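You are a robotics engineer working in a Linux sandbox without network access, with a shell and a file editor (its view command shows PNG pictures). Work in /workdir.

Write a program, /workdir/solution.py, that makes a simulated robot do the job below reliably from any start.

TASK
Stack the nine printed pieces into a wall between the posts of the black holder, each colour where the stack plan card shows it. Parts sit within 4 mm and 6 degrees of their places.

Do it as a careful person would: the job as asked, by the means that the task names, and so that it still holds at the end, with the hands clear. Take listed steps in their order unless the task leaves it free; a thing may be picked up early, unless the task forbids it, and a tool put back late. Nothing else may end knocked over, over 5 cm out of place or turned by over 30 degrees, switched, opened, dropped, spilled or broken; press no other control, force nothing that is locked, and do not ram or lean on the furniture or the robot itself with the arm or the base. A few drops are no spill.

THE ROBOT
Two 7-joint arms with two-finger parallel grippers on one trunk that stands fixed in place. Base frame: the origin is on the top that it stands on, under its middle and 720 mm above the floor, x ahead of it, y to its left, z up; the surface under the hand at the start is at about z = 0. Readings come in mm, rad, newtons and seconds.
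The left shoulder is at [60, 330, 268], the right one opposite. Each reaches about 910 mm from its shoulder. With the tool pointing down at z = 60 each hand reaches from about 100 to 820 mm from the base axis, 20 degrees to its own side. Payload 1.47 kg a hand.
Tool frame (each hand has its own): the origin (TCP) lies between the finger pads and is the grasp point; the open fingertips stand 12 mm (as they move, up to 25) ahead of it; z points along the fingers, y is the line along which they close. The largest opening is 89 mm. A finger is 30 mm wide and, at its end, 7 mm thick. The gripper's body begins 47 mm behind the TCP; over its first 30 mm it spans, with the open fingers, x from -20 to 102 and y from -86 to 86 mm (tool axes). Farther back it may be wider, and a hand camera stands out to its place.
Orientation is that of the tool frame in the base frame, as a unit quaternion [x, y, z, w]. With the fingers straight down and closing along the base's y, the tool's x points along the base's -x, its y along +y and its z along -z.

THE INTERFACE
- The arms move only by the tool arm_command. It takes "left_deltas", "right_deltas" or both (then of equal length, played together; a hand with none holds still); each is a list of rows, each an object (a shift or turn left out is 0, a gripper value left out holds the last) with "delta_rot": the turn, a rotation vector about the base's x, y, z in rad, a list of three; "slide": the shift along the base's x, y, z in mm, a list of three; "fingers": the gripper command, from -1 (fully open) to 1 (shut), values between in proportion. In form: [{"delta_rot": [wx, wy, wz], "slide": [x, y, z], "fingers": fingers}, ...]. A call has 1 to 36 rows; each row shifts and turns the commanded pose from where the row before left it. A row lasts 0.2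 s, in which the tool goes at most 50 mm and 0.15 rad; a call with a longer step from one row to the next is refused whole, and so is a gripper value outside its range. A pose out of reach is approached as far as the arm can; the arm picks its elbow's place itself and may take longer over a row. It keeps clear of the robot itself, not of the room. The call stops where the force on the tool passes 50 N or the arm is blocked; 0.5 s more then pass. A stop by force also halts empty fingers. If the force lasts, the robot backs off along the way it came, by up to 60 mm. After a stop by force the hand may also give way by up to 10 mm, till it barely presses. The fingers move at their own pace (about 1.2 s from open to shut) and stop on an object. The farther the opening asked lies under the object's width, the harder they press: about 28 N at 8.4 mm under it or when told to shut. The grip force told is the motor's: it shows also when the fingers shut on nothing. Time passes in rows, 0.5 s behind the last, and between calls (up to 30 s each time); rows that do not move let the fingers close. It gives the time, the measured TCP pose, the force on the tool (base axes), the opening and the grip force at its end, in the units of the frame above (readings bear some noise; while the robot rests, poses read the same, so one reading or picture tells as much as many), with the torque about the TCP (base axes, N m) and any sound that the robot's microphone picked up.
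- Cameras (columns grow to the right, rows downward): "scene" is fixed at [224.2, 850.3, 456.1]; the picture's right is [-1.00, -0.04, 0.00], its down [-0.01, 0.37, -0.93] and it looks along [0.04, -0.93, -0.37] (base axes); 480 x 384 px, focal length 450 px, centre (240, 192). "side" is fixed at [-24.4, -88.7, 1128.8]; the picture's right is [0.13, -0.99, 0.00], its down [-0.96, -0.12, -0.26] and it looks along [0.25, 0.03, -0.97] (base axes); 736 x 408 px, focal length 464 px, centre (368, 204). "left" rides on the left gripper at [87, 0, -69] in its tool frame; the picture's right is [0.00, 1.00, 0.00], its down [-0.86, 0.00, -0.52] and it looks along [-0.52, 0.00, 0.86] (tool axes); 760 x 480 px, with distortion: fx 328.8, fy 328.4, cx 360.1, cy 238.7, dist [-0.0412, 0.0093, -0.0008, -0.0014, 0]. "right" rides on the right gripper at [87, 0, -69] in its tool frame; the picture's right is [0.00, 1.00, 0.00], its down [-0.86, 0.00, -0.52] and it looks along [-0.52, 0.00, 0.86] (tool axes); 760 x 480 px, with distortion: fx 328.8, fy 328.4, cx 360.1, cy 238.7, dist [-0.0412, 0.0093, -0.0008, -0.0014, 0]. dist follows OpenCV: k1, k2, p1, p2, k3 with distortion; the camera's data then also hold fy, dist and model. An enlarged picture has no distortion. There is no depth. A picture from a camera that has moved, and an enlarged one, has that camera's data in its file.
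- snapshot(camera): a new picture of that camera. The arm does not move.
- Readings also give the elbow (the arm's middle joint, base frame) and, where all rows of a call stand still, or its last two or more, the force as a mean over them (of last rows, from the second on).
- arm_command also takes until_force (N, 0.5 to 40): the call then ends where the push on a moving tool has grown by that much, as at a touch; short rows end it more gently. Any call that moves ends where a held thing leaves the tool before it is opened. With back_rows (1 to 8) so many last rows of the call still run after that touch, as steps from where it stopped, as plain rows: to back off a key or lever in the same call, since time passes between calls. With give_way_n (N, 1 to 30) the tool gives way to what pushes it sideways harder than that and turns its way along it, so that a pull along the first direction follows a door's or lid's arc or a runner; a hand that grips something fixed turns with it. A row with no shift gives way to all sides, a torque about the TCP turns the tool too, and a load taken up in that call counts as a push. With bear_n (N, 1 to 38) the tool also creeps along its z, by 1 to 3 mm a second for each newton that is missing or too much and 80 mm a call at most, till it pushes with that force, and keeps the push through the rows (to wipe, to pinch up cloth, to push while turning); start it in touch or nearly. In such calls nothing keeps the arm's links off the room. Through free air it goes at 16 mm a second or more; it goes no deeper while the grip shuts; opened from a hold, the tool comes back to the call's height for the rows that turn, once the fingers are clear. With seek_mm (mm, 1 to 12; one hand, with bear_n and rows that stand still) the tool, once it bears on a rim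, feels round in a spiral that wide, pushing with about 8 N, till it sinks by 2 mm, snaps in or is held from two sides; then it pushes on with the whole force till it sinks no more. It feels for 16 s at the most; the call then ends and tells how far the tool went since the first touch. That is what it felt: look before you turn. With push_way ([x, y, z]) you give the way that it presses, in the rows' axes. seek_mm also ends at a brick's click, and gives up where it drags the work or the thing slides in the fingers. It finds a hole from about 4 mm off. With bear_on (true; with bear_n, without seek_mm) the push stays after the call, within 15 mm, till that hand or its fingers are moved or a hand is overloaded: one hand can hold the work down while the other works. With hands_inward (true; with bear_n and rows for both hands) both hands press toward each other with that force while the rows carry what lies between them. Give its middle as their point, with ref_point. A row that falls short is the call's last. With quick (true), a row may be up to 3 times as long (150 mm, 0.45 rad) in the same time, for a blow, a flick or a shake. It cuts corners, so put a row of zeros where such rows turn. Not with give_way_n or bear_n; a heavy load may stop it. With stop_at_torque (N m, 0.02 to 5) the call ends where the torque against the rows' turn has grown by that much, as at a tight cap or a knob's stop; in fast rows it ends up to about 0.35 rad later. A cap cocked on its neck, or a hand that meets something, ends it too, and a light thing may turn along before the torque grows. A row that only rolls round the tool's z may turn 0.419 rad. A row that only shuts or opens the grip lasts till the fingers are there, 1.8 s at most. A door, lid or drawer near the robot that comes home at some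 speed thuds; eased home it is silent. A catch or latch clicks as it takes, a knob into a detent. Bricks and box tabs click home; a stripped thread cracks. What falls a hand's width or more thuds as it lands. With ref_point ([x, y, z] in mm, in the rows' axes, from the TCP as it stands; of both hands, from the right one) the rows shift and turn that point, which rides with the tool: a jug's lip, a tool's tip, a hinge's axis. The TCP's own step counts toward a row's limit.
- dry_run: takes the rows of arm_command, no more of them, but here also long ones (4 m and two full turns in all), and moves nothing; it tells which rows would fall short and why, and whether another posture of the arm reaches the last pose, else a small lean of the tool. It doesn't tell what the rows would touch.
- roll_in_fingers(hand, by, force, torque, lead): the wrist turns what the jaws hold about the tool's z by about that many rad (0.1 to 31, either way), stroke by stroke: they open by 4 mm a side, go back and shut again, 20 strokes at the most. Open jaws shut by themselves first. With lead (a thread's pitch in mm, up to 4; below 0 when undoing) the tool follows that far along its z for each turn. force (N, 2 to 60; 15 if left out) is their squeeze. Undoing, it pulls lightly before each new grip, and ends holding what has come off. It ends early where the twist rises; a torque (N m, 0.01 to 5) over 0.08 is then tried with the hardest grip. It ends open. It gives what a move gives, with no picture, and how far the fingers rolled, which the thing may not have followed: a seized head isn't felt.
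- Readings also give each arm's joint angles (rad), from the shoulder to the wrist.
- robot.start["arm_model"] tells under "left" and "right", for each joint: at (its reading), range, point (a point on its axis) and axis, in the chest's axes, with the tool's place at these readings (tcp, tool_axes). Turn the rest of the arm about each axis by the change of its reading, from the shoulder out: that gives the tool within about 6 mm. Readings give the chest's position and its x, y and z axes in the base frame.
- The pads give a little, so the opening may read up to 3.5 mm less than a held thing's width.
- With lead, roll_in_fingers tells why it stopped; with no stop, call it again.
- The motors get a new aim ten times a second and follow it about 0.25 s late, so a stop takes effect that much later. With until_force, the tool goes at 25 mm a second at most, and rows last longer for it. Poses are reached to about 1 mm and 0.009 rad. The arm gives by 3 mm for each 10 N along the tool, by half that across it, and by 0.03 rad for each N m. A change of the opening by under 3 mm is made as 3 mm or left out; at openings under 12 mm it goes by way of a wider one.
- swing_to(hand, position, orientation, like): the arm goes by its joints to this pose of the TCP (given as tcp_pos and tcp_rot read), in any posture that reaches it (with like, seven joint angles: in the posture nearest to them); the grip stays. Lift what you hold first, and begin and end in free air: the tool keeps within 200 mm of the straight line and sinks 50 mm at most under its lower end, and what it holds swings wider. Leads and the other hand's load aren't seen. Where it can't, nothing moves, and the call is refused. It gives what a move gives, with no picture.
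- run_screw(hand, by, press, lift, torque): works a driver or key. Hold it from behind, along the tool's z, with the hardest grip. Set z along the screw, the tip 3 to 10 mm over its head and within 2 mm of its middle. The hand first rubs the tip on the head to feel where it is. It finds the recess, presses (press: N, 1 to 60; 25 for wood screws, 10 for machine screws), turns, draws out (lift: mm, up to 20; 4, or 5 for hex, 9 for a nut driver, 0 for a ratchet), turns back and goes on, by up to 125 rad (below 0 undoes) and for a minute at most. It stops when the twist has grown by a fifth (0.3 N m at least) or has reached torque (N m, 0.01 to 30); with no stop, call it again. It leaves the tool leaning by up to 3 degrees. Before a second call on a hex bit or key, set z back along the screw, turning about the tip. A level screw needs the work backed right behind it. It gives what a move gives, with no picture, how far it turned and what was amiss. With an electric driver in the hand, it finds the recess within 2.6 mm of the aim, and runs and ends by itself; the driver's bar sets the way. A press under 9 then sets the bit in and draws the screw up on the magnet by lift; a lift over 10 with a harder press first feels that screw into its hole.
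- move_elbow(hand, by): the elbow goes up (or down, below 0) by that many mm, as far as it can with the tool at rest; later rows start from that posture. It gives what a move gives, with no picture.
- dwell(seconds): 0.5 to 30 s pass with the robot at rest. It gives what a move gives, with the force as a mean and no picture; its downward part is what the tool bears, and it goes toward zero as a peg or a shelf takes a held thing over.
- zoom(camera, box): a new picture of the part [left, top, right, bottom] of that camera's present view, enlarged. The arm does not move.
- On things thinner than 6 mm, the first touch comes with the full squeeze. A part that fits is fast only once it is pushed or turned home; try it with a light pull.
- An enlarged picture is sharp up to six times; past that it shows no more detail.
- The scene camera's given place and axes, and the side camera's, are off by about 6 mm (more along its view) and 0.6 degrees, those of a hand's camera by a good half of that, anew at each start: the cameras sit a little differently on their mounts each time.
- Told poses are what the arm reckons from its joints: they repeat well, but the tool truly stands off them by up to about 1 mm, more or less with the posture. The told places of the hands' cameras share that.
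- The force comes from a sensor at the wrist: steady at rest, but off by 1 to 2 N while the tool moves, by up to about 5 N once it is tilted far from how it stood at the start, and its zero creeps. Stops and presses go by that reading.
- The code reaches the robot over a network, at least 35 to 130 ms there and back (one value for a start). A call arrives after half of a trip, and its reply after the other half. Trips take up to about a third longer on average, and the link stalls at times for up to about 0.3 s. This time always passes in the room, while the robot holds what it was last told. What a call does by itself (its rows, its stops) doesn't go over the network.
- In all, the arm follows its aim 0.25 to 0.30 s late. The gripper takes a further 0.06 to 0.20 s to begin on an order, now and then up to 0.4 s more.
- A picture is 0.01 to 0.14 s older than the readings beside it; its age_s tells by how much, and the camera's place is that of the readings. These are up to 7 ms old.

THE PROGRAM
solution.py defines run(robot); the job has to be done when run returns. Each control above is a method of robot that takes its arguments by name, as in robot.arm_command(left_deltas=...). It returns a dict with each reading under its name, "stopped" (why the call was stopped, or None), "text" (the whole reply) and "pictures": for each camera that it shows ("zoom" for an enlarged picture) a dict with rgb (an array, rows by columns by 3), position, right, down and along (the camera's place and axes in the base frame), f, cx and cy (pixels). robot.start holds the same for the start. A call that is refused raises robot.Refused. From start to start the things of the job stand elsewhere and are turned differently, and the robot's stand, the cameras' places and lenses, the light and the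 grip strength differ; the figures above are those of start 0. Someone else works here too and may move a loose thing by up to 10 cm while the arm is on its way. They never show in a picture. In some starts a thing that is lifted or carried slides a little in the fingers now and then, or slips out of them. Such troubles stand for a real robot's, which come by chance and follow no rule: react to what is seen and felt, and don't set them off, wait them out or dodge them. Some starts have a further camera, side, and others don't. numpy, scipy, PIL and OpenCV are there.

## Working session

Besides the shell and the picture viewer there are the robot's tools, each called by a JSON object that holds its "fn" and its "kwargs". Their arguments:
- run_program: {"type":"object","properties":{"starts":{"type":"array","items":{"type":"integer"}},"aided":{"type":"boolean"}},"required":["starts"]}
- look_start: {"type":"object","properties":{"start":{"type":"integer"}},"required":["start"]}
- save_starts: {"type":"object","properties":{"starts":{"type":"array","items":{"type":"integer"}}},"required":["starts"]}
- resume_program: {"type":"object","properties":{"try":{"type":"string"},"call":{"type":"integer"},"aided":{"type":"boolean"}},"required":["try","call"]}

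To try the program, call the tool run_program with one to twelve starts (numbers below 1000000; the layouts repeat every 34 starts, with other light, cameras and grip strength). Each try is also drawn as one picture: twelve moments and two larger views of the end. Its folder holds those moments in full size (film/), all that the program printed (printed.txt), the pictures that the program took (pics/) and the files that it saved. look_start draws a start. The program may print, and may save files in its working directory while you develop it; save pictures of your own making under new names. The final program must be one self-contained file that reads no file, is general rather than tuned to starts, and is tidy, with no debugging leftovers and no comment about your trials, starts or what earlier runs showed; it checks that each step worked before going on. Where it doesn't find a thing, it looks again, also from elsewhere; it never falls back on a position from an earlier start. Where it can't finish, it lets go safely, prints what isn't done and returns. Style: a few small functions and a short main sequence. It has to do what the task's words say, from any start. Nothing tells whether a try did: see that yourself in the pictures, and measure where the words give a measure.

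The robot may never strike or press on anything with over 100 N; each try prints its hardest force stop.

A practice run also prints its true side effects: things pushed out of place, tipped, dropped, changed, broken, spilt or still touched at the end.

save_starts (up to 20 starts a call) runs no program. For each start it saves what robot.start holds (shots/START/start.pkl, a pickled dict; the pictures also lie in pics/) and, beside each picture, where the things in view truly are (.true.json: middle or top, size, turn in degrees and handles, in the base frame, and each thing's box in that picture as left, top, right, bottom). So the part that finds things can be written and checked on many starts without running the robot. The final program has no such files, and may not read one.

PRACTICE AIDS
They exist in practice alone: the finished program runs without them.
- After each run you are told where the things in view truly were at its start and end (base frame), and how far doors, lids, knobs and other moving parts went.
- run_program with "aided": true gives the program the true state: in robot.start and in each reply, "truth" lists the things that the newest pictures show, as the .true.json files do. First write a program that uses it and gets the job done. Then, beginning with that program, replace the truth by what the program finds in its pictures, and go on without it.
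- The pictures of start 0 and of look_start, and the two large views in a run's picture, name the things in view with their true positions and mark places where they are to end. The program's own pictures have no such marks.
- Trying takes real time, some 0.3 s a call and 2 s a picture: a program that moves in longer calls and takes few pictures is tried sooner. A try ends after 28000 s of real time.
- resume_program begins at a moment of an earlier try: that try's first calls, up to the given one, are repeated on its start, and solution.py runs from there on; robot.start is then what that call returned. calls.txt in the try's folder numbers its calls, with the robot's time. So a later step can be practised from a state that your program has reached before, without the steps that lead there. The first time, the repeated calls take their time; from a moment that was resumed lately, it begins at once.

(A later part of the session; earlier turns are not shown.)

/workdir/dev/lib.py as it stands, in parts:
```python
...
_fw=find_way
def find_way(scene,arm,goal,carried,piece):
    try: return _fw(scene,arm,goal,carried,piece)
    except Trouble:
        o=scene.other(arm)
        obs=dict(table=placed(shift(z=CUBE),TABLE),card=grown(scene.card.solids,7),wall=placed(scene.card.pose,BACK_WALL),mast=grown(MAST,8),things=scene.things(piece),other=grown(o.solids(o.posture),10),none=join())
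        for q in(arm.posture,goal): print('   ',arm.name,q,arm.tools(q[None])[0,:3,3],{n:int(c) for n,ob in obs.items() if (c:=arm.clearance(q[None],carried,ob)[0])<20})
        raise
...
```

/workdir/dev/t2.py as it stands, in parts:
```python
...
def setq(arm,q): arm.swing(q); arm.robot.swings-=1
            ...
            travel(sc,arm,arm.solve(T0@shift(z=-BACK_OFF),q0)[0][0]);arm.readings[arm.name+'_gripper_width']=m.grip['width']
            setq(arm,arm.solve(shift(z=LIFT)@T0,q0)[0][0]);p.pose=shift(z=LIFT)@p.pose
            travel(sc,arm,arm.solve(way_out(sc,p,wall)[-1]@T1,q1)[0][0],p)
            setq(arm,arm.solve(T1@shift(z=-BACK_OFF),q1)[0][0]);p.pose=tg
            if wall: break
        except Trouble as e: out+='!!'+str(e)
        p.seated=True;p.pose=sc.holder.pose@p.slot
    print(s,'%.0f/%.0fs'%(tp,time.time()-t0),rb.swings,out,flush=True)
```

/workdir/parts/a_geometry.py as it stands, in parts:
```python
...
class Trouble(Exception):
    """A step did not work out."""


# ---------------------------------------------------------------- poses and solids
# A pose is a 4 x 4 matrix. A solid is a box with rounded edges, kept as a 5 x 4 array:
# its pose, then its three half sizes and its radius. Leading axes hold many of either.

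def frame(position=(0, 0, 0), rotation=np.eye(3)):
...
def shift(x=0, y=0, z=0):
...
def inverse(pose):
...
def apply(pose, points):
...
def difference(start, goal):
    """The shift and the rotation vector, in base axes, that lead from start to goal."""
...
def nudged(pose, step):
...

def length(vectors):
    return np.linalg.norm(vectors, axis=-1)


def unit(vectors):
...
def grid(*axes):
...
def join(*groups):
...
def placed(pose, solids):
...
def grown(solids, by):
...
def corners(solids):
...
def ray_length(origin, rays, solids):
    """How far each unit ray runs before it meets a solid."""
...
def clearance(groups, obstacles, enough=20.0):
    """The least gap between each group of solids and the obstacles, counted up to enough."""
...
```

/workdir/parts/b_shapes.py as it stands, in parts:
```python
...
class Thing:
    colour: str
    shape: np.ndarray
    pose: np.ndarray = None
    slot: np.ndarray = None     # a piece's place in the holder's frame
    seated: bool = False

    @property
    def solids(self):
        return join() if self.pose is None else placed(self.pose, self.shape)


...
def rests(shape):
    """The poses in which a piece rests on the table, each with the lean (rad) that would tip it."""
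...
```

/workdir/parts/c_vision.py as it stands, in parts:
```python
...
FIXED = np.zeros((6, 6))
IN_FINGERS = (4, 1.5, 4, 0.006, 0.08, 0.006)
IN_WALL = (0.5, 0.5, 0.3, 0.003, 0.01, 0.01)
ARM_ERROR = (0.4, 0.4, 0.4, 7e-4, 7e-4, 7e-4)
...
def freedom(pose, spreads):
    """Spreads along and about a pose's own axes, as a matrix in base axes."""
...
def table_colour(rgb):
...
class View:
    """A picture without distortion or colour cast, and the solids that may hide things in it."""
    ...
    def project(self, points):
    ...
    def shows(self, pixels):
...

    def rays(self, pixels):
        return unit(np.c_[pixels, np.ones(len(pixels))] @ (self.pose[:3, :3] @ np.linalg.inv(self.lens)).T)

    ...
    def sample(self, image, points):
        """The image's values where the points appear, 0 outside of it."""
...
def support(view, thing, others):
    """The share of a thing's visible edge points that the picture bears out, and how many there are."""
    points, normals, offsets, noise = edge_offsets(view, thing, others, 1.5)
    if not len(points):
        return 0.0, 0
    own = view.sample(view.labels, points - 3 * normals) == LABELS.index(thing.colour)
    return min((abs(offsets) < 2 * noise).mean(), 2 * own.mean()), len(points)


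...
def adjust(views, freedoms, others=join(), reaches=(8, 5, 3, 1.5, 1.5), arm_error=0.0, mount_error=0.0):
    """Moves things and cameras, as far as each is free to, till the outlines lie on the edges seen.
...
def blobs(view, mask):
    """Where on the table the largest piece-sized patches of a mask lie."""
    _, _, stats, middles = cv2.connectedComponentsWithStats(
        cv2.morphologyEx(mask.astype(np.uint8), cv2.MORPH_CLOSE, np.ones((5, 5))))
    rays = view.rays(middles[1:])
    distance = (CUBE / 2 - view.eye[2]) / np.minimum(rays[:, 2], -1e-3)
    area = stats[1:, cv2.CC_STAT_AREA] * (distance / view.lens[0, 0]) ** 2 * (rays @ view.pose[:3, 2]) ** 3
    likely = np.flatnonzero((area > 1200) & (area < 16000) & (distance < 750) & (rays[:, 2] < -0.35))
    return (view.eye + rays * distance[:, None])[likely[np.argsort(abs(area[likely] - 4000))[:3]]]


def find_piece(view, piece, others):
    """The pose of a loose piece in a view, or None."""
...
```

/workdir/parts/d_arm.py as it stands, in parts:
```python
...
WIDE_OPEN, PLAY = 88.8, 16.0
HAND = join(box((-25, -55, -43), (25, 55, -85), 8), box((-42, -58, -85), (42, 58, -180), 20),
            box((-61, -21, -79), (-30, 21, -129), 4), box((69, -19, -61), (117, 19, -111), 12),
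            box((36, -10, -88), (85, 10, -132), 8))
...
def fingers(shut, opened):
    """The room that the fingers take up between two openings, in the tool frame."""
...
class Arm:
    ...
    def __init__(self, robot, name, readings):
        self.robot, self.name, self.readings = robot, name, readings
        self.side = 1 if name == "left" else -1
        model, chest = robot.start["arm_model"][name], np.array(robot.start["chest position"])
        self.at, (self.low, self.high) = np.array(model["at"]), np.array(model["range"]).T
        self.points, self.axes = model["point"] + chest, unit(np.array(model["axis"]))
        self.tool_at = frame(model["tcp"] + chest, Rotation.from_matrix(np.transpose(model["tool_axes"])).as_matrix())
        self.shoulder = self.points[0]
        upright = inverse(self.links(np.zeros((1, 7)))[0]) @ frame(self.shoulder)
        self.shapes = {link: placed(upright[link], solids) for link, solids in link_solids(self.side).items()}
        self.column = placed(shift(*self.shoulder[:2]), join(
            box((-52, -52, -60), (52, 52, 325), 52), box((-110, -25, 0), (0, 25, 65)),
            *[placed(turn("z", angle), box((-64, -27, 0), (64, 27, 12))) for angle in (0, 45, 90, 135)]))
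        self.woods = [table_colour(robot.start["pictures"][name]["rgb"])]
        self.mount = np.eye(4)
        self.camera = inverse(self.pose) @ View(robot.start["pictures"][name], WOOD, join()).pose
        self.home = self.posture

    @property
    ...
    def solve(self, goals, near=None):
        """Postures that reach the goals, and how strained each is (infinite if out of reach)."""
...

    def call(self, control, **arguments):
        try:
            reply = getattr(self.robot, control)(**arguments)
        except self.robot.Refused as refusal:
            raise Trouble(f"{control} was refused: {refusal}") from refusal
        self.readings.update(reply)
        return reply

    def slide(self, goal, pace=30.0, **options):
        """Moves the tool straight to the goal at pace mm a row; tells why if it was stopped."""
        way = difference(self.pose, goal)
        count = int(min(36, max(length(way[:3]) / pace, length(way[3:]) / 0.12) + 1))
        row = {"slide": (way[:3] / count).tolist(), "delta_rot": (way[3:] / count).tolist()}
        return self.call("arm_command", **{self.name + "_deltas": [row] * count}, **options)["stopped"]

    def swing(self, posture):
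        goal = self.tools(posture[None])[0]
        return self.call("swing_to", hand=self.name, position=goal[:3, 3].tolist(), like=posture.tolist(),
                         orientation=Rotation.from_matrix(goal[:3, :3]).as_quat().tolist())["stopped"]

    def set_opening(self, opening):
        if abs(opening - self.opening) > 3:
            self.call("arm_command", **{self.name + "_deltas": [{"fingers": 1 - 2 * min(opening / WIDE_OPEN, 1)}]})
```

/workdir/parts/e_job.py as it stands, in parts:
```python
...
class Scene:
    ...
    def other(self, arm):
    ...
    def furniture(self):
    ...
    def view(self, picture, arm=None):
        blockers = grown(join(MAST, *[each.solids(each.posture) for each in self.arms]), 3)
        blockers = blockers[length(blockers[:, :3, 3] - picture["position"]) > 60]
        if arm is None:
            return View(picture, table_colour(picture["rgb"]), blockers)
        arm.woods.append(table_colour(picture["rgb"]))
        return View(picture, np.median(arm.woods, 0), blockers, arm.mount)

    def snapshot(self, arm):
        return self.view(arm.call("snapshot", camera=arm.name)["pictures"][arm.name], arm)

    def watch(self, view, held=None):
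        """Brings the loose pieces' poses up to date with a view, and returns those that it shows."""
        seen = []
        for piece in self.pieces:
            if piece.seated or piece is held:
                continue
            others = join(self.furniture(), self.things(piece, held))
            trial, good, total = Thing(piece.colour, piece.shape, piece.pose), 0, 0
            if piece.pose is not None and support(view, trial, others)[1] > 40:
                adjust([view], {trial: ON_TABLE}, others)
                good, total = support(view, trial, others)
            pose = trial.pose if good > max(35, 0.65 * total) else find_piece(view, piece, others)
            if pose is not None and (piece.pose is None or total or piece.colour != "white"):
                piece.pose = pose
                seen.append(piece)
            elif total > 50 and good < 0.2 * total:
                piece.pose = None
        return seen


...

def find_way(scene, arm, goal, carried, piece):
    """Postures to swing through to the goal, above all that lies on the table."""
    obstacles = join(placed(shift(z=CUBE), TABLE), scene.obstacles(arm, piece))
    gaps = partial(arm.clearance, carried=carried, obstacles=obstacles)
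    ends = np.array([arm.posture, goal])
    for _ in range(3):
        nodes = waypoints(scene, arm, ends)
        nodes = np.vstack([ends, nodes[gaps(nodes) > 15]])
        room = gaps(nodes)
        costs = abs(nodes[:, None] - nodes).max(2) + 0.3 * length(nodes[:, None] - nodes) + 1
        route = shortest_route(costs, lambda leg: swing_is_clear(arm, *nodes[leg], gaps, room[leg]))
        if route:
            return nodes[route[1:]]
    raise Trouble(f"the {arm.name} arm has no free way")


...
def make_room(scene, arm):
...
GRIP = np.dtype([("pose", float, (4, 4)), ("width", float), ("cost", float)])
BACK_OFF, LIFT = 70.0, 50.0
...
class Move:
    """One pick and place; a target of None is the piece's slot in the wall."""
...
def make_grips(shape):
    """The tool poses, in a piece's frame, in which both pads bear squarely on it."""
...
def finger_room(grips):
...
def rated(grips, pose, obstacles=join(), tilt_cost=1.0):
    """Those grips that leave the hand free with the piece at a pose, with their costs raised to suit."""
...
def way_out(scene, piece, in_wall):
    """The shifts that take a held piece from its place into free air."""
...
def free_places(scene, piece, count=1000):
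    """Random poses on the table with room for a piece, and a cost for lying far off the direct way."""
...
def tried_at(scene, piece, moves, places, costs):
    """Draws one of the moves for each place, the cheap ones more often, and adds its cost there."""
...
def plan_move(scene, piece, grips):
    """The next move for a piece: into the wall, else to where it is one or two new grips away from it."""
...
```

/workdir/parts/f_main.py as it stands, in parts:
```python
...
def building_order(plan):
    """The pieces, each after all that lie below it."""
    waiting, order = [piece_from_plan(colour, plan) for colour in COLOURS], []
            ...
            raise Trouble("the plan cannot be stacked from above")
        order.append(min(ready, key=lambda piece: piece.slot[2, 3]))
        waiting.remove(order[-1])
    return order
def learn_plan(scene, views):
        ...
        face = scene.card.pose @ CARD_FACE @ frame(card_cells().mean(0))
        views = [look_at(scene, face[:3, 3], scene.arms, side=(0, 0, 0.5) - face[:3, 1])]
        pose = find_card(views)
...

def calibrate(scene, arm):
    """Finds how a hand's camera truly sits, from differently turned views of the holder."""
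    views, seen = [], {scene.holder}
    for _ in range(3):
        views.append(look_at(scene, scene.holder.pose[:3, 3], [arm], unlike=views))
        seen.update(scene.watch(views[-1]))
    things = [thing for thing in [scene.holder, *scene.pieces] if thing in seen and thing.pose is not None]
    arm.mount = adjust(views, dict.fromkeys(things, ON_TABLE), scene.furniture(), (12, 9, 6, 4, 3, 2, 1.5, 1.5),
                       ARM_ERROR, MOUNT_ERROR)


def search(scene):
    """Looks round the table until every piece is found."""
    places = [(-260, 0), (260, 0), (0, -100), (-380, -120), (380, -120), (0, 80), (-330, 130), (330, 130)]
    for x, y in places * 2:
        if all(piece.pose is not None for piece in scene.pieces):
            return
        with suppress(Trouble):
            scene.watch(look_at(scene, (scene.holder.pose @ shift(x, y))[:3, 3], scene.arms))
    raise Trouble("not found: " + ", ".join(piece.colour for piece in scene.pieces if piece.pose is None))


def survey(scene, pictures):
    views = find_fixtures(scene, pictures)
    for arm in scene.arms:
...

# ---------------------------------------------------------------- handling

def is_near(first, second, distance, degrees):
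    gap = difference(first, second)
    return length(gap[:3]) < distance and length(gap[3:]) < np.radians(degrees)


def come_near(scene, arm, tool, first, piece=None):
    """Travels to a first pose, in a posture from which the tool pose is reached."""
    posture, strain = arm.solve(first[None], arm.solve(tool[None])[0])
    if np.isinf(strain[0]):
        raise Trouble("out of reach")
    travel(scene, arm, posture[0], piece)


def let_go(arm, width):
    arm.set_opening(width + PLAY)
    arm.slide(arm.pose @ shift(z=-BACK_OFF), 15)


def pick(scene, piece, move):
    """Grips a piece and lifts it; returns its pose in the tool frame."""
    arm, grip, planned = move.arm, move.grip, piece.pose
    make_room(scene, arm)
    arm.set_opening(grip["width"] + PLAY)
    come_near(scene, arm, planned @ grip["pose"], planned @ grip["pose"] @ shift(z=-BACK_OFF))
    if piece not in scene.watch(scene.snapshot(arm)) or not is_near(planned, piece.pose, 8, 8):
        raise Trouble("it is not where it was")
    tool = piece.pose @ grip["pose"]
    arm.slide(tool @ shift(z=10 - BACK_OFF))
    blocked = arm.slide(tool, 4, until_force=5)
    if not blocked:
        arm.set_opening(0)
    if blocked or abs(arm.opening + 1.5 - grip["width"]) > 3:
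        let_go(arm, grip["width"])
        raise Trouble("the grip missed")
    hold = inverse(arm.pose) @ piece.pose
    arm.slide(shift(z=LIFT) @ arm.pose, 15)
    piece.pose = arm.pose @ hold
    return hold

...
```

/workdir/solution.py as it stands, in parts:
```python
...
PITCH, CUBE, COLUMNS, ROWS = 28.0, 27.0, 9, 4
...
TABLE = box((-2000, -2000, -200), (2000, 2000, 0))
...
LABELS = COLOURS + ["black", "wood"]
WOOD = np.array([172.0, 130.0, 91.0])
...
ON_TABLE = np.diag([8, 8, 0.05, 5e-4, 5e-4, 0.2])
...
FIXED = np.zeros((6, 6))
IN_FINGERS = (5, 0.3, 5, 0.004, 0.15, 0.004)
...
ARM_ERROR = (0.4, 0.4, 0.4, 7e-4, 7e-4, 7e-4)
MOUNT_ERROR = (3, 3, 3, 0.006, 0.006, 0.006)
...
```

View /workdir/start0/pics/000_side.png

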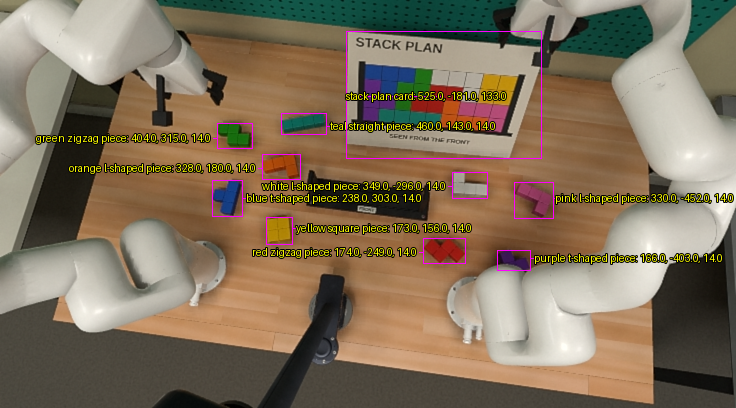

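View /workdir/start0/pics/000_scene.png

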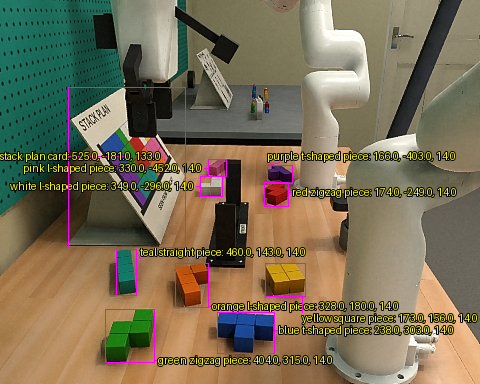

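```bash
cd /workdir && cp -r parts dev/parts_v1 && python - <<'EOF'
import re
def sub(f,a,b,n=1):
    s=open(f).read(); assert s.count(a)>=1,(f,a); assert n==0 or s.count(a)==n,(f,a,s.count(a)); open(f,'w').write(s.replace(a,b))
open('dev/ed.py','w').write('''def sub(f,a,b,n=1):
    import glob;f=glob.glob('/workdir/parts/'+f+'_*.py')[0] if len(f)==1 else f
    s=open(f).read(); assert s.count(a)>=1,(f,a); assert n==0 or s.count(a)==n,(f,a,s.count(a)); open(f,'w').write(s.replace(a,b))
def put(f,name,text):
    """replace a top-level def/class or a method (name with leading 4 spaces) by text"""
    import glob,re;f=glob.glob('/workdir/parts/'+f+'_*.py')[0] if len(f)==1 else f
    L=open(f).read().split('\\n');ind=len(name)-len(name.lstrip())
    i=[k for k,l in enumerate(L) if re.match(' '*ind+'(def|class) '+name.strip()+r'\\b',l)];assert len(i)==1,(name,i);i=i[0];j=i+1
    while j<len(L) and (not L[j].strip() or L[j].startswith(' '*(ind+1))): j+=1
    while not L[j-1].strip(): j-=1
    if not text.strip():
        while j<len(L) and not L[j].strip(): j+=1
    L[i:j]=text.strip('\\n').split('\\n') if text.strip() else [];open(f,'w').write('\\n'.join(L))
''')
EOF
cd dev && python - <<'EOF'
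from ed import *
sub('a','''def length(vectors):''','''def is_near(first, second, distance, degrees):
    gap = difference(first, second)
    return length(gap[:3]) < distance and length(gap[3:]) < np.radians(degrees)


def length(vectors):''')
sub('b','''    seated: bool = False
''','''    found: bool = False         # whether the pose is borne out by the last look
    seated: bool = False
''')
sub('c','''                good, total = support(view, trial, others)
                if good > max(35, 0.7 * total):
                    found.append((good / (total + 10) + 0.03 * abs(pose[2, 1]), trial.pose))
    return max(found, key=lambda entry: entry[0])[1] if found else None''','''                share, count = support(view, trial, others)
                if share > 0.7 and count > 30:
                    found.append((share * count / (count + 10) + 0.05 * abs(pose[2, 1]), trial.pose))
    return max(found, key=itemgetter(0))[1] if found else None''')
sub('c','''    own = view.sample(view.labels, points - 3 * normals) == LABELS.index(thing.colour)
    return min((abs(offsets) < 2 * noise).mean(), 2 * own.mean()), len(points)''','''    own = view.sample(view.labels, points - 3 * normals) == LABELS.index(thing.colour)
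    return min((abs(offsets) < 2 * noise).mean(), 4 * own.mean()), len(points)''')
sub('c','''IN_FINGERS = (4, 1.5, 4, 0.006, 0.08, 0.006)
IN_WALL = (0.5, 0.5, 0.3, 0.003, 0.01, 0.01)''','''IN_FINGERS = (4, 1.5, 4, 0.006, 0.08, 0.006)
IN_WALL = (0.7, 0.7, 0.4, 0.005, 0.015, 0.015)''')
# arm
sub('d','''        self.home = self.posture
''','''        self.home, self.aim = self.posture, self.pose
        self.load = self.hold = None        # the piece in the fingers and its pose in the tool frame
''')
put('d','    call','''
    def call(self, control, **arguments):
        try:
            reply = getattr(self.robot, control)(**arguments)
        except self.robot.Refused as refusal:
            raise Refusal(f"{control} was refused: {refusal}") from refusal
        self.readings.update(reply)
        if self.load:
            self.load.pose = self.pose @ self.hold
            if self.opening < CUBE - 6:
                self.load.pose, self.load.found = shift(*self.load.pose[:2, 3]) @ rests(self.load.shape)[0][0], False
                self.load, self.aim = None, self.pose
                raise Trouble("it slipped out of the fingers")
        return reply
''')
put('d','    slide','''
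    def slide(self, goal, pace=30.0, **options):
        """Moves the tool straight to the goal at pace mm a row; tells why if it was stopped."""
        way = difference(self.aim, goal)
        count = int(min(36, max(length(way[:3]) / pace, length(way[3:]) / 0.12) + 1))
        row = {"slide": (way[:3] / count).tolist(), "delta_rot": (way[3:] / count).tolist()}
        stopped = self.call("arm_command", **{self.name + "_deltas": [row] * count}, **options)["stopped"]
        if stopped:
            way *= min(difference(self.aim, self.pose)[:3] @ way[:3] / max(way[:3] @ way[:3], 1), 1)
        self.aim = nudged(self.aim, way)
        return stopped
''')
put('d','    swing','''
    def swing(self, posture):
        """Moves the joints straight to a posture; tells why if it was stopped."""
        tools = self.tools(np.linspace(self.posture, posture, int(abs(posture - self.posture).max() / 0.3) + 2))
        try:
            stopped = self.call("swing_to", hand=self.name, position=tools[-1, :3, 3].tolist(), like=posture.tolist(),
                                orientation=Rotation.from_matrix(tools[-1, :3, :3]).as_quat().tolist())["stopped"]
        except Refusal:
            return next(filter(None, map(self.slide, tools[1:])), None)
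        self.aim = self.pose if stopped else tools[-1]
        return stopped
''')
sub('a','''    """A step did not work out."""
''','''    """A step did not work out."""


class Refusal(Trouble):
    """The robot refused a call."""
''')
# scene
put('e','    snapshot','''
    def snapshot(self, arm, focus=None):
        """A view from a hand's camera, enlarged to the solids in focus if there are any."""
        if focus is None:
            return self.view(arm.call("snapshot", camera=arm.name)["pictures"][arm.name], arm)
        pixels = arm.first_view.project(apply(arm.first_view.pose @ inverse(arm.pose @ arm.camera), corners(focus).reshape(-1, 3)))
        bounds = np.clip([pixels.min(0) - 15, pixels.max(0) + 15], 0, arm.first_view.size).astype(int)
        return self.view(arm.call("zoom", camera=arm.name, box=bounds.ravel().tolist())["pictures"]["zoom"], arm)
''')
sub('e','''        arm.woods.append(table_colour(picture["rgb"]))
''','''        if np.any(picture.get("dist", 0)):
            arm.woods.append(table_colour(picture["rgb"]))
''')
sub('d','''        self.camera = inverse(self.pose) @ View(robot.start["pictures"][name], WOOD, join()).pose
''','''        self.first_view = View(robot.start["pictures"][name], WOOD, join())
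        self.camera = inverse(self.pose) @ self.first_view.pose
''')
put('e','    watch','''
    def watch(self, view):
        """Brings the loose pieces' poses up to date with a view, and returns those that it shows."""
        seen = []
        for piece in self.pieces:
            if piece.seated or any(arm.load is piece for arm in self.arms):
                continue
            others = join(self.furniture(), self.things(piece, *[other for other in self.pieces if not other.found]))
            trial, share, count = replace(piece), 0, 0
            if piece.pose is not None and view.overlooks(piece.pose[:3, 3]) and support(view, trial, others)[1] > 30:
                adjust([view], {trial: ON_TABLE}, others)
                share, count = support(view, trial, others)
            pose = trial.pose if share > 0.7 else find_piece(view, piece, others)
            if pose is not None and (count or not piece.found or piece.colour != "white"):
                piece.pose, piece.found = pose, True
                seen.append(piece)
            elif count > 50 and share < 0.4:
                piece.found = False
        return seen
''')
sub('c','''    def rays(self, pixels):''','''    def overlooks(self, points):
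        """Whether the points lie near and steeply enough below the camera for things there to be measured."""
        return (length(points - self.eye) < 650) & (unit(points - self.eye)[..., 2] < -0.42)

    def rays(self, pixels):''')
sub('c','''    likely = np.flatnonzero((area > 1200) & (area < 16000) & (distance < 750) & (rays[:, 2] < -0.35))
    return (view.eye + rays * distance[:, None])[likely[np.argsort(abs(area[likely] - 4000))[:3]]]''','''    spots = view.eye + rays * distance[:, None]
    likely = np.flatnonzero((area > 1200) & (area < 16000) & view.overlooks(spots))
    return spots[likely[np.argsort(abs(area[likely] - 4000))[:3]]]''')
sub('e','''def find_way(scene, arm, goal, carried, piece):
    """Postures to swing through to the goal, above all that lies on the table."""
    obstacles = join(placed(shift(z=CUBE), TABLE), scene.obstacles(arm, piece))
''','''def find_way(scene, arm, goal):
    """Postures to swing through to the goal, above all that lies on the table."""
    carried = join(fingers(arm.opening, arm.opening), placed(arm.hold, grown(arm.load.shape, 3)) if arm.load else join())
    obstacles = join(placed(shift(z=CUBE), TABLE), scene.obstacles(arm, arm.load))
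''')
put('e','travel','''
def travel(scene, arm, goal):
    """Swings an arm, with the piece that it holds, to a posture."""
    if abs(arm.posture - goal).max() < 0.3 and is_near(arm.pose, arm.tools(goal[None])[0], 3, 1.5):
        return
    for posture in find_way(scene, arm, goal):
        stopped = arm.swing(posture)
        if stopped:
            raise Trouble(f"the {arm.name} arm was stopped: {stopped}")
''')
put('e','look_at','''
def viewpoint(scene, arm, targets, sides, obstacles, count=1500):
    """The cost and the posture of a clear view of the targets, from as near one of the sides as may be."""
    sides = unit(np.array(sides))
    toward = unit(scene.random.choice(sides, count) + scene.random.normal(size=(count, 3)) * scene.random.random((count, 1)))
    right = unit(np.cross(toward, scene.random.normal(size=(count, 3))))
    distance = scene.random.triangular(320, 340, 600, count)
    cameras = frame(targets.mean(0) + distance[:, None] * toward, np.stack([right, np.cross(right, toward), -toward], 2))
    hidden = np.mean([ray_length(target, toward, join(obstacles, arm.column)) < distance for target in targets], 0)
    postures, strain = arm.solve(cameras @ inverse(arm.camera))
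    costs = 12 * (1 - (toward @ sides.T).max(1) + hidden) + distance / 100 + strain + 0.5 * abs(postures - arm.posture).max(1)
    costs[(toward[:, 2] < 0.25) | (arm.tools(postures)[:, 2, 3] < 150)] = np.inf
    left = np.flatnonzero(costs < np.inf)
    if len(left):
        costs[left[arm.clearance(postures[left], fingers(0, WIDE_OPEN), grown(obstacles, 15)) <= 15]] = np.inf
    return costs.min(), postures[costs.argmin()]


def look_at(scene, target, arms, side=(0, 0, 1)):
    """A view of a point by the best placed of the given arms."""
    options = [(*viewpoint(scene, arm, target[None], [side], scene.obstacles(arm, other_at_home=True)), arm) for arm in arms]
    cost, posture, arm = min(options, key=itemgetter(0))
    if cost == np.inf:
        raise Trouble("no hand can look there")
    make_room(scene, arm)
    travel(scene, arm, posture)
    arm.call("dwell", seconds=0.5)
    return scene.snapshot(arm)
''')
EOF
cat >> ../parts/e_job.py <<'EOF'


def plan_put_down(scene, arm):
    """The best pose on the table for the piece in a hand, as it is held."""
    piece, grips = arm.load, np.array([(inverse(arm.hold), arm.opening, 0)], GRIP)
    options = [(np.inf, None)]
    for rest, lean in rests(piece.shape):
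        for grip in rated(grips, rest):
            places, costs = free_places(scene, piece, 400)
            _, costs = tried_at(scene, piece, [Move(grip["cost"], arm, grip)], places @ rest, costs + 0.3 / lean)
            options.append((costs.min(), places[costs.argmin()] @ rest))
    cost, target = min(options, key=itemgetter(0))
    if cost == np.inf:
        raise Trouble("there is no place to put it down")
    return target
EOF
python - <<'EOF'
from ed import *
s=open('../parts/f_main.py').read()
s=s[:s.index('# ---------------------------------------------------------------- handling')]
s+='''# ---------------------------------------------------------------- handling

def come_near(scene, arm, tool, first):
    """Travels to a first pose, in a posture from which the tool pose is reached."""
    posture, strain = arm.solve(first[None], arm.solve(tool[None])[0])
    if np.isinf(strain[0]):
        raise Trouble("out of reach")
    travel(scene, arm, posture[0])


def let_go(arm, opening):
    arm.load = None
    arm.set_opening(opening)
    arm.slide(arm.aim @ shift(z=-BACK_OFF), 15)


def confirm(scene, arm, piece, distance, degrees):
    """Looks whether a loose piece is where it is taken to be."""
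    expected = piece.pose
    piece.found = piece in scene.watch(scene.snapshot(arm))
    if not piece.found or not is_near(expected, piece.pose, distance, degrees):
        raise Trouble("it is not where it was")


def pick(scene, piece, arm, grip):
    make_room(scene, arm)
    arm.set_opening(grip["width"] + PLAY)
    come_near(scene, arm, piece.pose @ grip["pose"], piece.pose @ grip["pose"] @ shift(z=-BACK_OFF))
    confirm(scene, arm, piece, 8, 8)
    tool = piece.pose @ grip["pose"]
    if clearance(placed(tool, join(HAND[None], finger_room(grip[None]))), scene.things(piece))[0] < 0:
        raise Trouble("something is in the way")
    blocked = arm.slide(tool @ shift(z=10 - BACK_OFF)) or arm.slide(tool, 4, until_force=5)
    if not blocked:
        arm.set_opening(0)
    if blocked or abs(arm.opening + 1.5 - grip["width"]) > 3:
        let_go(arm, grip["width"] + PLAY)
        raise Trouble("the grip missed")
    hold = inverse(grip["pose"])
    arm.load, arm.hold = piece, nudged(hold, difference(hold, inverse(arm.pose) @ piece.pose) * (1, 0, 1, 0, 1, 0))
    arm.slide(shift(z=LIFT) @ arm.aim, 15)


def set_on_table(scene, arm, target):
    piece, tool = arm.load, target @ inverse(arm.hold)
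    come_near(scene, arm, tool, shift(z=LIFT) @ tool)
    view, trial = scene.snapshot(arm), replace(piece)
    adjust([view], {trial: freedom(arm.pose, IN_FINGERS)})
    if support(view, trial, join())[0] > 0.6 and not is_near(piece.pose, trial.pose, 4, 5):
        arm.hold = inverse(arm.pose) @ trial.pose
    scene.watch(view)
    if clearance(placed(target[None], piece.shape), scene.things(piece))[0] < 10:
        raise Trouble("its place on the table is taken")
    tool = target @ inverse(arm.hold)
    if not arm.slide(shift(z=7) @ tool, 5, until_force=4):
        arm.slide(shift(z=-8) @ tool, 1.5, until_force=3)
    let_go(arm, arm.opening + PLAY)
    piece.pose = target
    confirm(scene, arm, piece, 10, 10)


def post_watcher(scene, arm):
    """Brings the other hand's camera to where it sees the held piece go into the wall."""
    watcher, piece, holder = scene.other(arm), arm.load, scene.holder.pose
    lowered = arm.solve((holder @ piece.slot @ inverse(arm.hold))[None], arm.posture)[0][0]
    targets = apply(np.array([piece.pose, holder @ piece.slot]), piece.shape[:, :3, 3]).reshape(-1, 3)
    sides = grid([0], (-1, 1), [0.5]) @ holder[:3, :3].T
    cost, posture = viewpoint(scene, watcher, targets, sides, join(scene.obstacles(watcher, piece), grown(arm.solids(lowered), 10)))
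    if cost == np.inf:
        return [arm]
    travel(scene, watcher, posture)
    return [arm, watcher]


def measure_wall(scene, arms, piece):
    """Fits the wall and the piece that joins it to new pictures; returns the things that these don't bear out."""
    things = scene.wall() + [piece]
    arms[0].call("dwell", seconds=0.5)
    views = [scene.snapshot(arms[0])] + [scene.snapshot(arm, join(*[thing.solids for thing in things])) for arm in arms[1:]]
    freedoms = {thing: freedom(thing.pose, IN_WALL) for thing in things}
    freedoms.update({scene.holder: FIXED, piece: freedom(arms[0].pose, IN_FINGERS)})
    adjust(views, freedoms, join(scene.furniture(), scene.things(*things)), arm_error=np.array(ARM_ERROR))
    if arms[0].load:
        arms[0].hold = inverse(arms[0].pose) @ piece.pose
    doubted = []
    for thing in things:
        shares, counts = np.transpose([support(view, thing, join(scene.furniture(), scene.things(thing))) for view in views])
        if shares @ counts + 10 < 0.55 * counts.sum():
            doubted.append(thing)
    return doubted


def best_entry(scene, piece):
    """The shift along the wall that keeps a piece clearest of its neighbours, and the height at which it comes to rest."""
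    wall, slot = join(*[thing.solids for thing in scene.wall()]), scene.holder.pose @ piece.slot
    offsets, heights = np.arange(-3, 3.01, 0.1), np.arange(3, -4, -0.2)
    way = join(*[placed(shift(z=height), piece.shape) for height in (6, 30, 55)])
    offset = offsets[np.argmax(clearance(placed(slot @ shift(offsets), way), grown(wall, -1), 2.8) - 0.05 * abs(offsets))]
    touches = clearance(placed(slot @ shift(offset, 0, heights), grown(piece.shape, (-2, 0, 0, 0))), wall) < 0
    return offset, heights[touches].max(initial=heights[-1])


def set_in_wall(scene, arm):
    piece, slot, steps = arm.load, scene.holder.pose @ arm.load.slot, way_out(scene, arm.load, True)
    come_near(scene, arm, slot @ inverse(arm.hold), steps[-1] @ slot @ inverse(arm.hold))
    arms = post_watcher(scene, arm)

    def carry(pose, pace, force=4):
        return arm.slide(pose @ inverse(arm.hold), pace, until_force=force)

    if measure_wall(scene, arms, piece):
        print("the wall or the held piece is not as expected")
    if carry(steps[1] @ slot, 5) or carry(steps[0] @ slot @ shift(best_entry(scene, piece)[0]), 3):
        raise Trouble("something is in the way")
    for force in (3, 4, 6, 8):
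        measure_wall(scene, arms, piece)
        offset, height = best_entry(scene, piece)
        carry(slot @ shift(offset, 0, piece.pose[2, 3] - slot[2, 3] + 3), 3, 10)
        if not carry(slot @ shift(offset, 0, height + 2), 3, force):
            carry(slot @ shift(0, 0, height + 1), 1, 3)
            carry(slot @ shift(0, 0, height - 2), 1, 3)
        if piece.pose[2, 3] < slot[2, 3] + height + 2.5:
            break
    else:
        arm.slide(steps[0] @ slot @ shift(offset) @ inverse(arm.hold), 5)
        raise Trouble("it does not go down into its slot")
    let_go(arm, CUBE + PLAY)
    doubted = measure_wall(scene, arms, piece)
    for thing in scene.wall()[1:] + [piece]:
        thing.seated = True
        if thing in doubted or not is_near(thing.pose, scene.holder.pose @ thing.slot, 3.5, 5):
            print(thing.colour, "is off")


def stack(scene, piece):
    grips = make_grips(piece.shape)
    for _ in range(10):
        try:
            for arm in scene.arms:
                if arm.load:
                    make_room(scene, arm)
                    set_on_table(scene, arm, plan_put_down(scene, arm))
            search(scene)
            move = plan_move(scene, piece, grips)
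            pick(scene, piece, move.arm, move.grip)
            if move.target is None:
                set_in_wall(scene, move.arm)
            else:
                set_on_table(scene, move.arm, move.target)
        except Trouble as trouble:
            print(f"{piece.colour} piece: {trouble}")
        if piece.seated:
            return
    raise Trouble(f"the {piece.colour} piece could not be stacked")


def run(robot):
    scene = Scene(robot)
    try:
        survey(scene, robot.start["pictures"])
        for piece in scene.pieces:
            stack(scene, piece)
    except Trouble as trouble:
        print("Not done:", trouble)
    for arm in scene.arms:
        with suppress(Trouble):
            travel(scene, arm, arm.home)
'''
open('../parts/f_main.py','w').write(s)
sub('f','''        order.append(min(ready, key=lambda piece: piece.slot[2, 3]))''','''        order.append(min(ready, key=lambda piece: abs(piece.slot[0, 3]) - 10 * np.ptp(piece.shape[:, 0, 3])))''')
sub('f','''    """The pieces, each after all that lie below it."""''','''    """The pieces, each after all that lie below it; else wide ones first, and from the middle outward."""''')
sub('f','''views = [look_at(scene, face[:3, 3], scene.arms, side=(0, 0, 0.5) - face[:3, 1])]''','''views = [look_at(scene, face[:3, 3], scene.arms, (0, 0, 0.5) - face[:3, 1])]''')
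put('f','calibrate','''
def calibrate(scene, arm):
    """Finds how a hand's camera truly sits, from views of the holder from three sides."""
    views, seen = [], {scene.holder}
    for side in ((-0.8, 0, 1), (0, -0.5, 1), (0.8, 0, 1)):
        views.append(look_at(scene, scene.holder.pose[:3, 3], [arm], scene.holder.pose[:3, :3] @ side))
        seen.update(scene.watch(views[-1]))
    things = [scene.holder] + [piece for piece in scene.pieces if piece in seen and piece.found]
    arm.mount = adjust(views, dict.fromkeys(things, ON_TABLE), scene.furniture(), (12, 9, 6, 4, 3, 2, 1.5, 1.5),
                       ARM_ERROR, MOUNT_ERROR)
''')
put('f','search','''
def search(scene):
    """Looks where missing pieces were last, then round the table, until every piece is found."""
    last = [piece.pose[:3, 3] for piece in scene.pieces if piece.pose is not None and not piece.found]
    places = [(-260, 0, 0), (260, 0, 0), (0, -100, 0), (-380, -120, 0), (380, -120, 0), (0, 80, 0), (-330, 130, 0), (330, 130, 0)]
    for place in 2 * last + list(apply(scene.holder.pose, np.array(places))):
        if not all(piece.found for piece in scene.pieces):
            with suppress(Trouble):
                scene.watch(look_at(scene, place, scene.arms))
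    missing = [piece.colour for piece in scene.pieces if not piece.found]
    if missing:
        raise Trouble("not found: " + ", ".join(missing))
''')
sub('/workdir/dev/lib.py','''def find_way(scene,arm,goal,carried,piece):
    try: return _fw(scene,arm,goal,carried,piece)
    except Trouble:
''','''def find_way(scene,arm,goal):
    try: return _fw(scene,arm,goal)
    except Trouble:
        piece=arm.load;carried=join(fingers(arm.opening, arm.opening), placed(arm.hold, grown(arm.load.shape, 3)) if arm.load else join())
''')
sub('/workdir/dev/t2.py','''setq(arm,arm.solve(shift(z=LIFT)@T0,q0)[0][0]);p.pose=shift(z=LIFT)@p.pose''','''arm.load,arm.hold=p,inverse(m.grip['pose']);setq(arm,arm.solve(shift(z=LIFT)@T0,q0)[0][0])''')
sub('/workdir/dev/t2.py','''q1)[0][0],p)
''','''q1)[0][0])
            if wall:
                w=post_watcher(sc,arm)[-1];d=(inverse(sc.holder.pose@p.slot)@w.pose@w.camera)[:3,3]
                out+='(%d %.1f %.1f)'%(length(d),*unit(d)[1:]) if w is not arm else '(NONE)'
            arm.load=None
''')
EOF
cd /workdir; (python dev/t2.py 0 3 4 7 > /tmp/a.txt 2>&1 &  python dev/t2.py 9 10 1 2 > /tmp/b.txt 2>&1; wait); cat /tmp/a.txt /tmp/b.txt
```

```text
    left [-1.6 -0.4  0.   2.1  0.   1.4  0. ] [ 49.6 688.9 326.2] {}
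    left [ 2.4  0.3 -0.   2.  -1.   1.5  0.9] [ -87.1 -123.9  196.1] {}
    right [-0.1 -0.2 -0.   2.9  0.3  1.3 -2.9] [ 190.4 -278.2   84. ] {'table': 19, 'things': -2}
    right [ 1.3  0.5 -0.3  1.9 -1.1  0.5 -1.3] [452.7 176.7 108. ] {'table': 19}
    right [-0.1 -0.2 -0.   2.9  0.3  1.3 -2.9] [ 190.4 -278.2   84. ] {'table': 19, 'things': -2}
    right [-1.   0.2 -0.1  2.4  0.6  1.2 -2.7] [ 303.1 -530.2   79.3] {'table': 14, 'things': 15}
    right [-0.1 -0.2 -0.   2.9  0.3  1.3 -2.9] [ 190.4 -278.2   84. ] {'table': 19, 'things': -2}
    right [-0.5  0.  -0.1  2.6  0.7  1.2 -2.7] [ 340.  -367.6   81.4] {'table': 17, 'things': 17}
    right [-0.1 -0.2 -0.   2.9  0.3  1.3 -2.9] [ 190.4 -278.2   84. ] {'table': 19, 'things': -2}
    right [-1.6 -0.4  0.   2.1  0.   1.4  0. ] [  49.5 -688.9  326.2] {}
    right [-0.1 -0.2 -0.   2.9  0.3  1.3 -2.9] [ 190.4 -278.2   84. ] {'table': 19, 'things': -2}
    right [-1.6 -0.4  0.   2.1  0.   1.4  0. ] [  49.5 -688.9  326.2] {}
    right [-0.1 -0.2 -0.   2.9  0.3  1.3 -2.9] [ 190.4 -278.2   84. ] {'table': 19, 'things': -2}
    right [-0.9 -0.4 -0.   2.8  0.1  1.2  0.2] [ 182.7 -440.4   91.5] {'table': -3, 'things': -3}
    right [-0.1 -0.2 -0.   2.9  0.3  1.3 -2.9] [ 190.4 -278.2   84. ] {'table': 19, 'things': -2}
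    right [-1.6 -0.4  0.   2.1  0.   1.4  0. ] [  49.5 -688.9  326.2] {}
0 12/37s 31  te:l45/45l0/0l45/45L0/0(468 -0.9 0.5) or:l45/45R60/30!!the left arm has no free way re:r45/45!!the right arm has no free way pi:r45/45!!the right arm has no free way wh:r45/45!!the right arm has no free way gr:!!the right arm has no free way ye:!!the right arm has no free way pu:r30/60!!the right arm has no free way bl:!!the right arm has no free way
3 18/31s 93  te:l30/60l45/45L0/0(366 0.7 0.7) or:l30/60L60/30(378 0.7 0.6) re:l15/15l45/45L0/0(343 0.7 0.8) pi:r45/45r15/48R27/0(493 -0.9 0.3) wh:r45/45L60/30(345 0.2 0.9) gr:l45/60L30/15(364 0.6 0.7) ye:l45/45L0/0(329 0.7 0.7) pu:l15/15l30/60L0/0(341 0.7 0.7) bl:l45/60L30/15(343 0.7 0.6)
4 17/31s 107  te:l45/45L45/45(364 0.6 0.4) or:l45/45L0/0(372 0.7 0.5) re:l45/45L0/0(316 0.8 0.6) pi:r45/45l45/18L27/0(432 -0.7 0.6) wh:l60/30L30/60(476 0.0 0.9) gr:l45/60L30/15(353 0.5 0.8) ye:l30/60L0/0(322 0.8 0.6) pu:r45/45L0/0(383 0.6 0.7) bl:l45/45L45/45(362 -0.0 0.8)
    left [ 0.9  0.3 -0.   2.3  0.2  1.6 -0.9] [154.  145.4 103.5] {}
    left [ 2.3 -0.3  0.1  2.8 -0.3  1.3 -0.3] [ 13.7 181.4 100.6] {}
7 16/34s 87  te:r30/60r45/45R0/0(365 0.6 0.8) or:r30/60R60/30(347 0.7 0.6) re:r45/45R0/0(339 0.7 0.7) pi:r45/45r30/33R27/0(348 0.7 0.7) wh:r0/0r45/45R60/30(394 0.0 0.8) gr:l45/60L30/15(426 -0.8 0.4) ye:r45/45R0/0(361 0.6 0.7) pu:r30/60R0/0(366 0.6 0.7) bl:l45/60L45/0!!the left arm has no free way
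9 17/29s 92  te:l30/60l45/45L0/0(366 0.7 0.7) or:l30/60L60/30(378 0.7 0.6) re:l45/60L45/0(320 0.8 0.6) pi:l60/30l60/57L27/0(349 0.7 0.8) wh:r0/0r45/45L60/30(339 0.8 0.5) gr:l45/60L45/0(347 0.7 0.7) ye:l45/45L0/0(327 0.7 0.7) pu:r60/30L0/0(358 0.7 0.7) bl:l60/30L45/45(421 -0.1 0.9)
    right [-1.6 -0.4  0.   2.1  0.   1.4  0. ] [  49.6 -688.7  326.2] {}
    right [ 2.5  1.  -0.1  1.5 -1.2  1.9  1.8] [-129.6  181.9  158.7] {}
    left [-0.3 -0.2  0.   2.8 -0.   0.6  1.1] [362.8 418.   81.5] {'table': 19, 'things': -5}
    left [-0.5 -0.4 -0.   2.9 -0.   0.6 -2.6] [300.8 463.8  81.6] {'table': 19, 'things': 0}
    left [-0.3 -0.2  0.   2.8 -0.   0.6  1.1] [362.8 418.   81.5] {'table': 19, 'things': -5}
    left [-1.6 -0.4  0.   2.1  0.   1.4  0. ] [ 49.6 689.1 326.3] {}
    left [-0.3 -0.2  0.   2.8 -0.   0.6  1.1] [362.8 418.   81.5] {'table': 19, 'things': -5}
    left [-1.6 -0.4  0.   2.1  0.   1.4  0. ] [ 49.6 689.1 326.3] {}
    left [-0.3 -0.2  0.   2.8 -0.   0.6  1.1] [362.8 418.   81.5] {'table': 19, 'things': -5}
    left [ 1.1  0.9 -0.   1.3 -0.5  1.6  2.5] [428.6 -69.   81. ] {'table': -5}
    left [-0.3 -0.2  0.   2.8 -0.   0.6  1.1] [362.8 418.   81.5] {'table': 19, 'things': -5}
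    left [-0.7  0.9  0.   1.1  0.5  1.7 -2.5] [543.1 584.9  84.9] {'table': -1}
    left [-0.3 -0.2  0.   2.8 -0.   0.6  1.1] [362.8 418.   81.5] {'table': 19, 'things': -5}
    left [-0.9 -0.4 -0.1  2.9  0.3  1.1  0.4] [205.8 433.2  90.6] {'table': 16}
    left [-0.3 -0.2  0.   2.8 -0.   0.6  1.1] [362.8 418.   81.5] {'table': 19, 'things': -5}
    left [-1.6 -0.4  0.   2.1  0.   1.4  0. ] [ 49.6 689.1 326.3] {}
    left [-0.3 -0.2  0.   2.8 -0.   0.6  1.1] [362.8 418.   81.5] {'table': 19, 'things': -5}
    left [-1.2 -0.  -0.   2.5  0.1  1.2  0.1] [161.7 566.6  91.5] {'table': 16}
10 10/39s 11  te:l45/45L60/30!!the right arm has no free way or:l0/0!!the left arm has no free way re:!!the left arm has no free way pi:!!the left arm has no free way wh:l45/45!!the left arm has no free way gr:l45/60!!the left arm has no free way ye:l30/60!!the left arm has no free way pu:!!the left arm has no free way bl:l30/60!!the left arm has no free way
    right [-1.6 -0.4  0.   2.1  0.   1.4  0. ] [  49.5 -688.9  326.2] {}
    right [ 2.5 -0.5  0.   2.5 -0.5  1.8 -1.2] [ -22.  -127.   265.1] {}
    left [ 2.6 -0.8  0.1  2.9 -0.8  1.5  0.4] [ 24.7 100.4 213.6] {}
    left [-1.6 -0.4  0.   2.1  0.   1.4  0. ] [ 49.6 688.9 326.3] {}
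1 16/43s 94  te:l30/60r60/30R0/0(340 0.7 0.7) or:l45/45L0/0(373 -0.8 0.6) re:r45/60R45/0(389 0.7 0.7) pi:r45/45r30/33R27/0(331 0.8 0.6) wh:r30/60R45/45(352 0.6 0.8) gr:l45/60L45/0!!the right arm has no free way ye:r45/45R0/0(364 0.7 0.7) pu:r45/45R0/0(407 -0.9 0.5) bl:!!the left arm has no free way
    left [-1.6 -0.4  0.   2.1  0.   1.4  0. ] [ 49.5 689.  326. ] {}
    left [ 2.5  0.9 -0.1  1.5 -1.   2.2  2.4] [-113.4  -65.1  181.5] {}
    right [-0.5  0.3  0.   2.2  0.5  1.3 -2.7] [ 393.9 -394.8   82.6] {'table': 19, 'things': -5}
    right [-0.4  0.4 -0.   2.1  0.   1.5  0. ] [ 352.9 -443.7   88. ] {'table': 19, 'things': -9}
    right [-0.5  0.3  0.   2.2  0.5  1.3 -2.7] [ 393.9 -394.8   82.6] {'table': 19, 'things': -5}
    right [-0.2 -0.5 -0.2  3.   0.5  0.8 -2.1] [ 299.2 -333.8   93. ] {}
    right [-0.5  0.3  0.   2.2  0.5  1.3 -2.7] [ 393.9 -394.8   82.6] {'table': 19, 'things': -5}
    right [-1.6 -0.4  0.   2.1  0.   1.4  0. ] [  49.5 -689.   326. ] {}
    right [-0.5  0.3  0.   2.2  0.5  1.3 -2.7] [ 393.9 -394.8   82.6] {'table': 19, 'things': -5}
    right [-1.6 -0.4  0.   2.1  0.   1.4  0. ] [  49.5 -689.   326. ] {}
    right [-0.5  0.3  0.   2.2  0.5  1.3 -2.7] [ 393.9 -394.8   82.6] {'table': 19, 'things': -5}
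    right [-0.7 -0.3 -0.   2.8  0.2  1.2  0.2] [ 227.2 -424.6   90.6] {'table': 15, 'things': 15}
    right [-0.5  0.3  0.   2.2  0.5  1.3 -2.7] [ 393.9 -394.8   82.6] {'table': 19, 'things': -5}
    right [-1.6 -0.4  0.   2.1  0.   1.4  0. ] [  49.5 -689.   326. ] {}
2 13/42s 41  te:l60/30l60/30L0/0(322 0.7 0.7) or:l15/15l45/45L0/0(402 -0.9 0.5) re:r30/60R0/0!!the left arm has no free way pi:r45/45!!the right arm has no free way wh:r30/60!!the right arm has no free way gr:!!the right arm has no free way ye:!!the right arm has no free way pu:r30/60!!the right arm has no free way bl:!!the right arm has no free way
```

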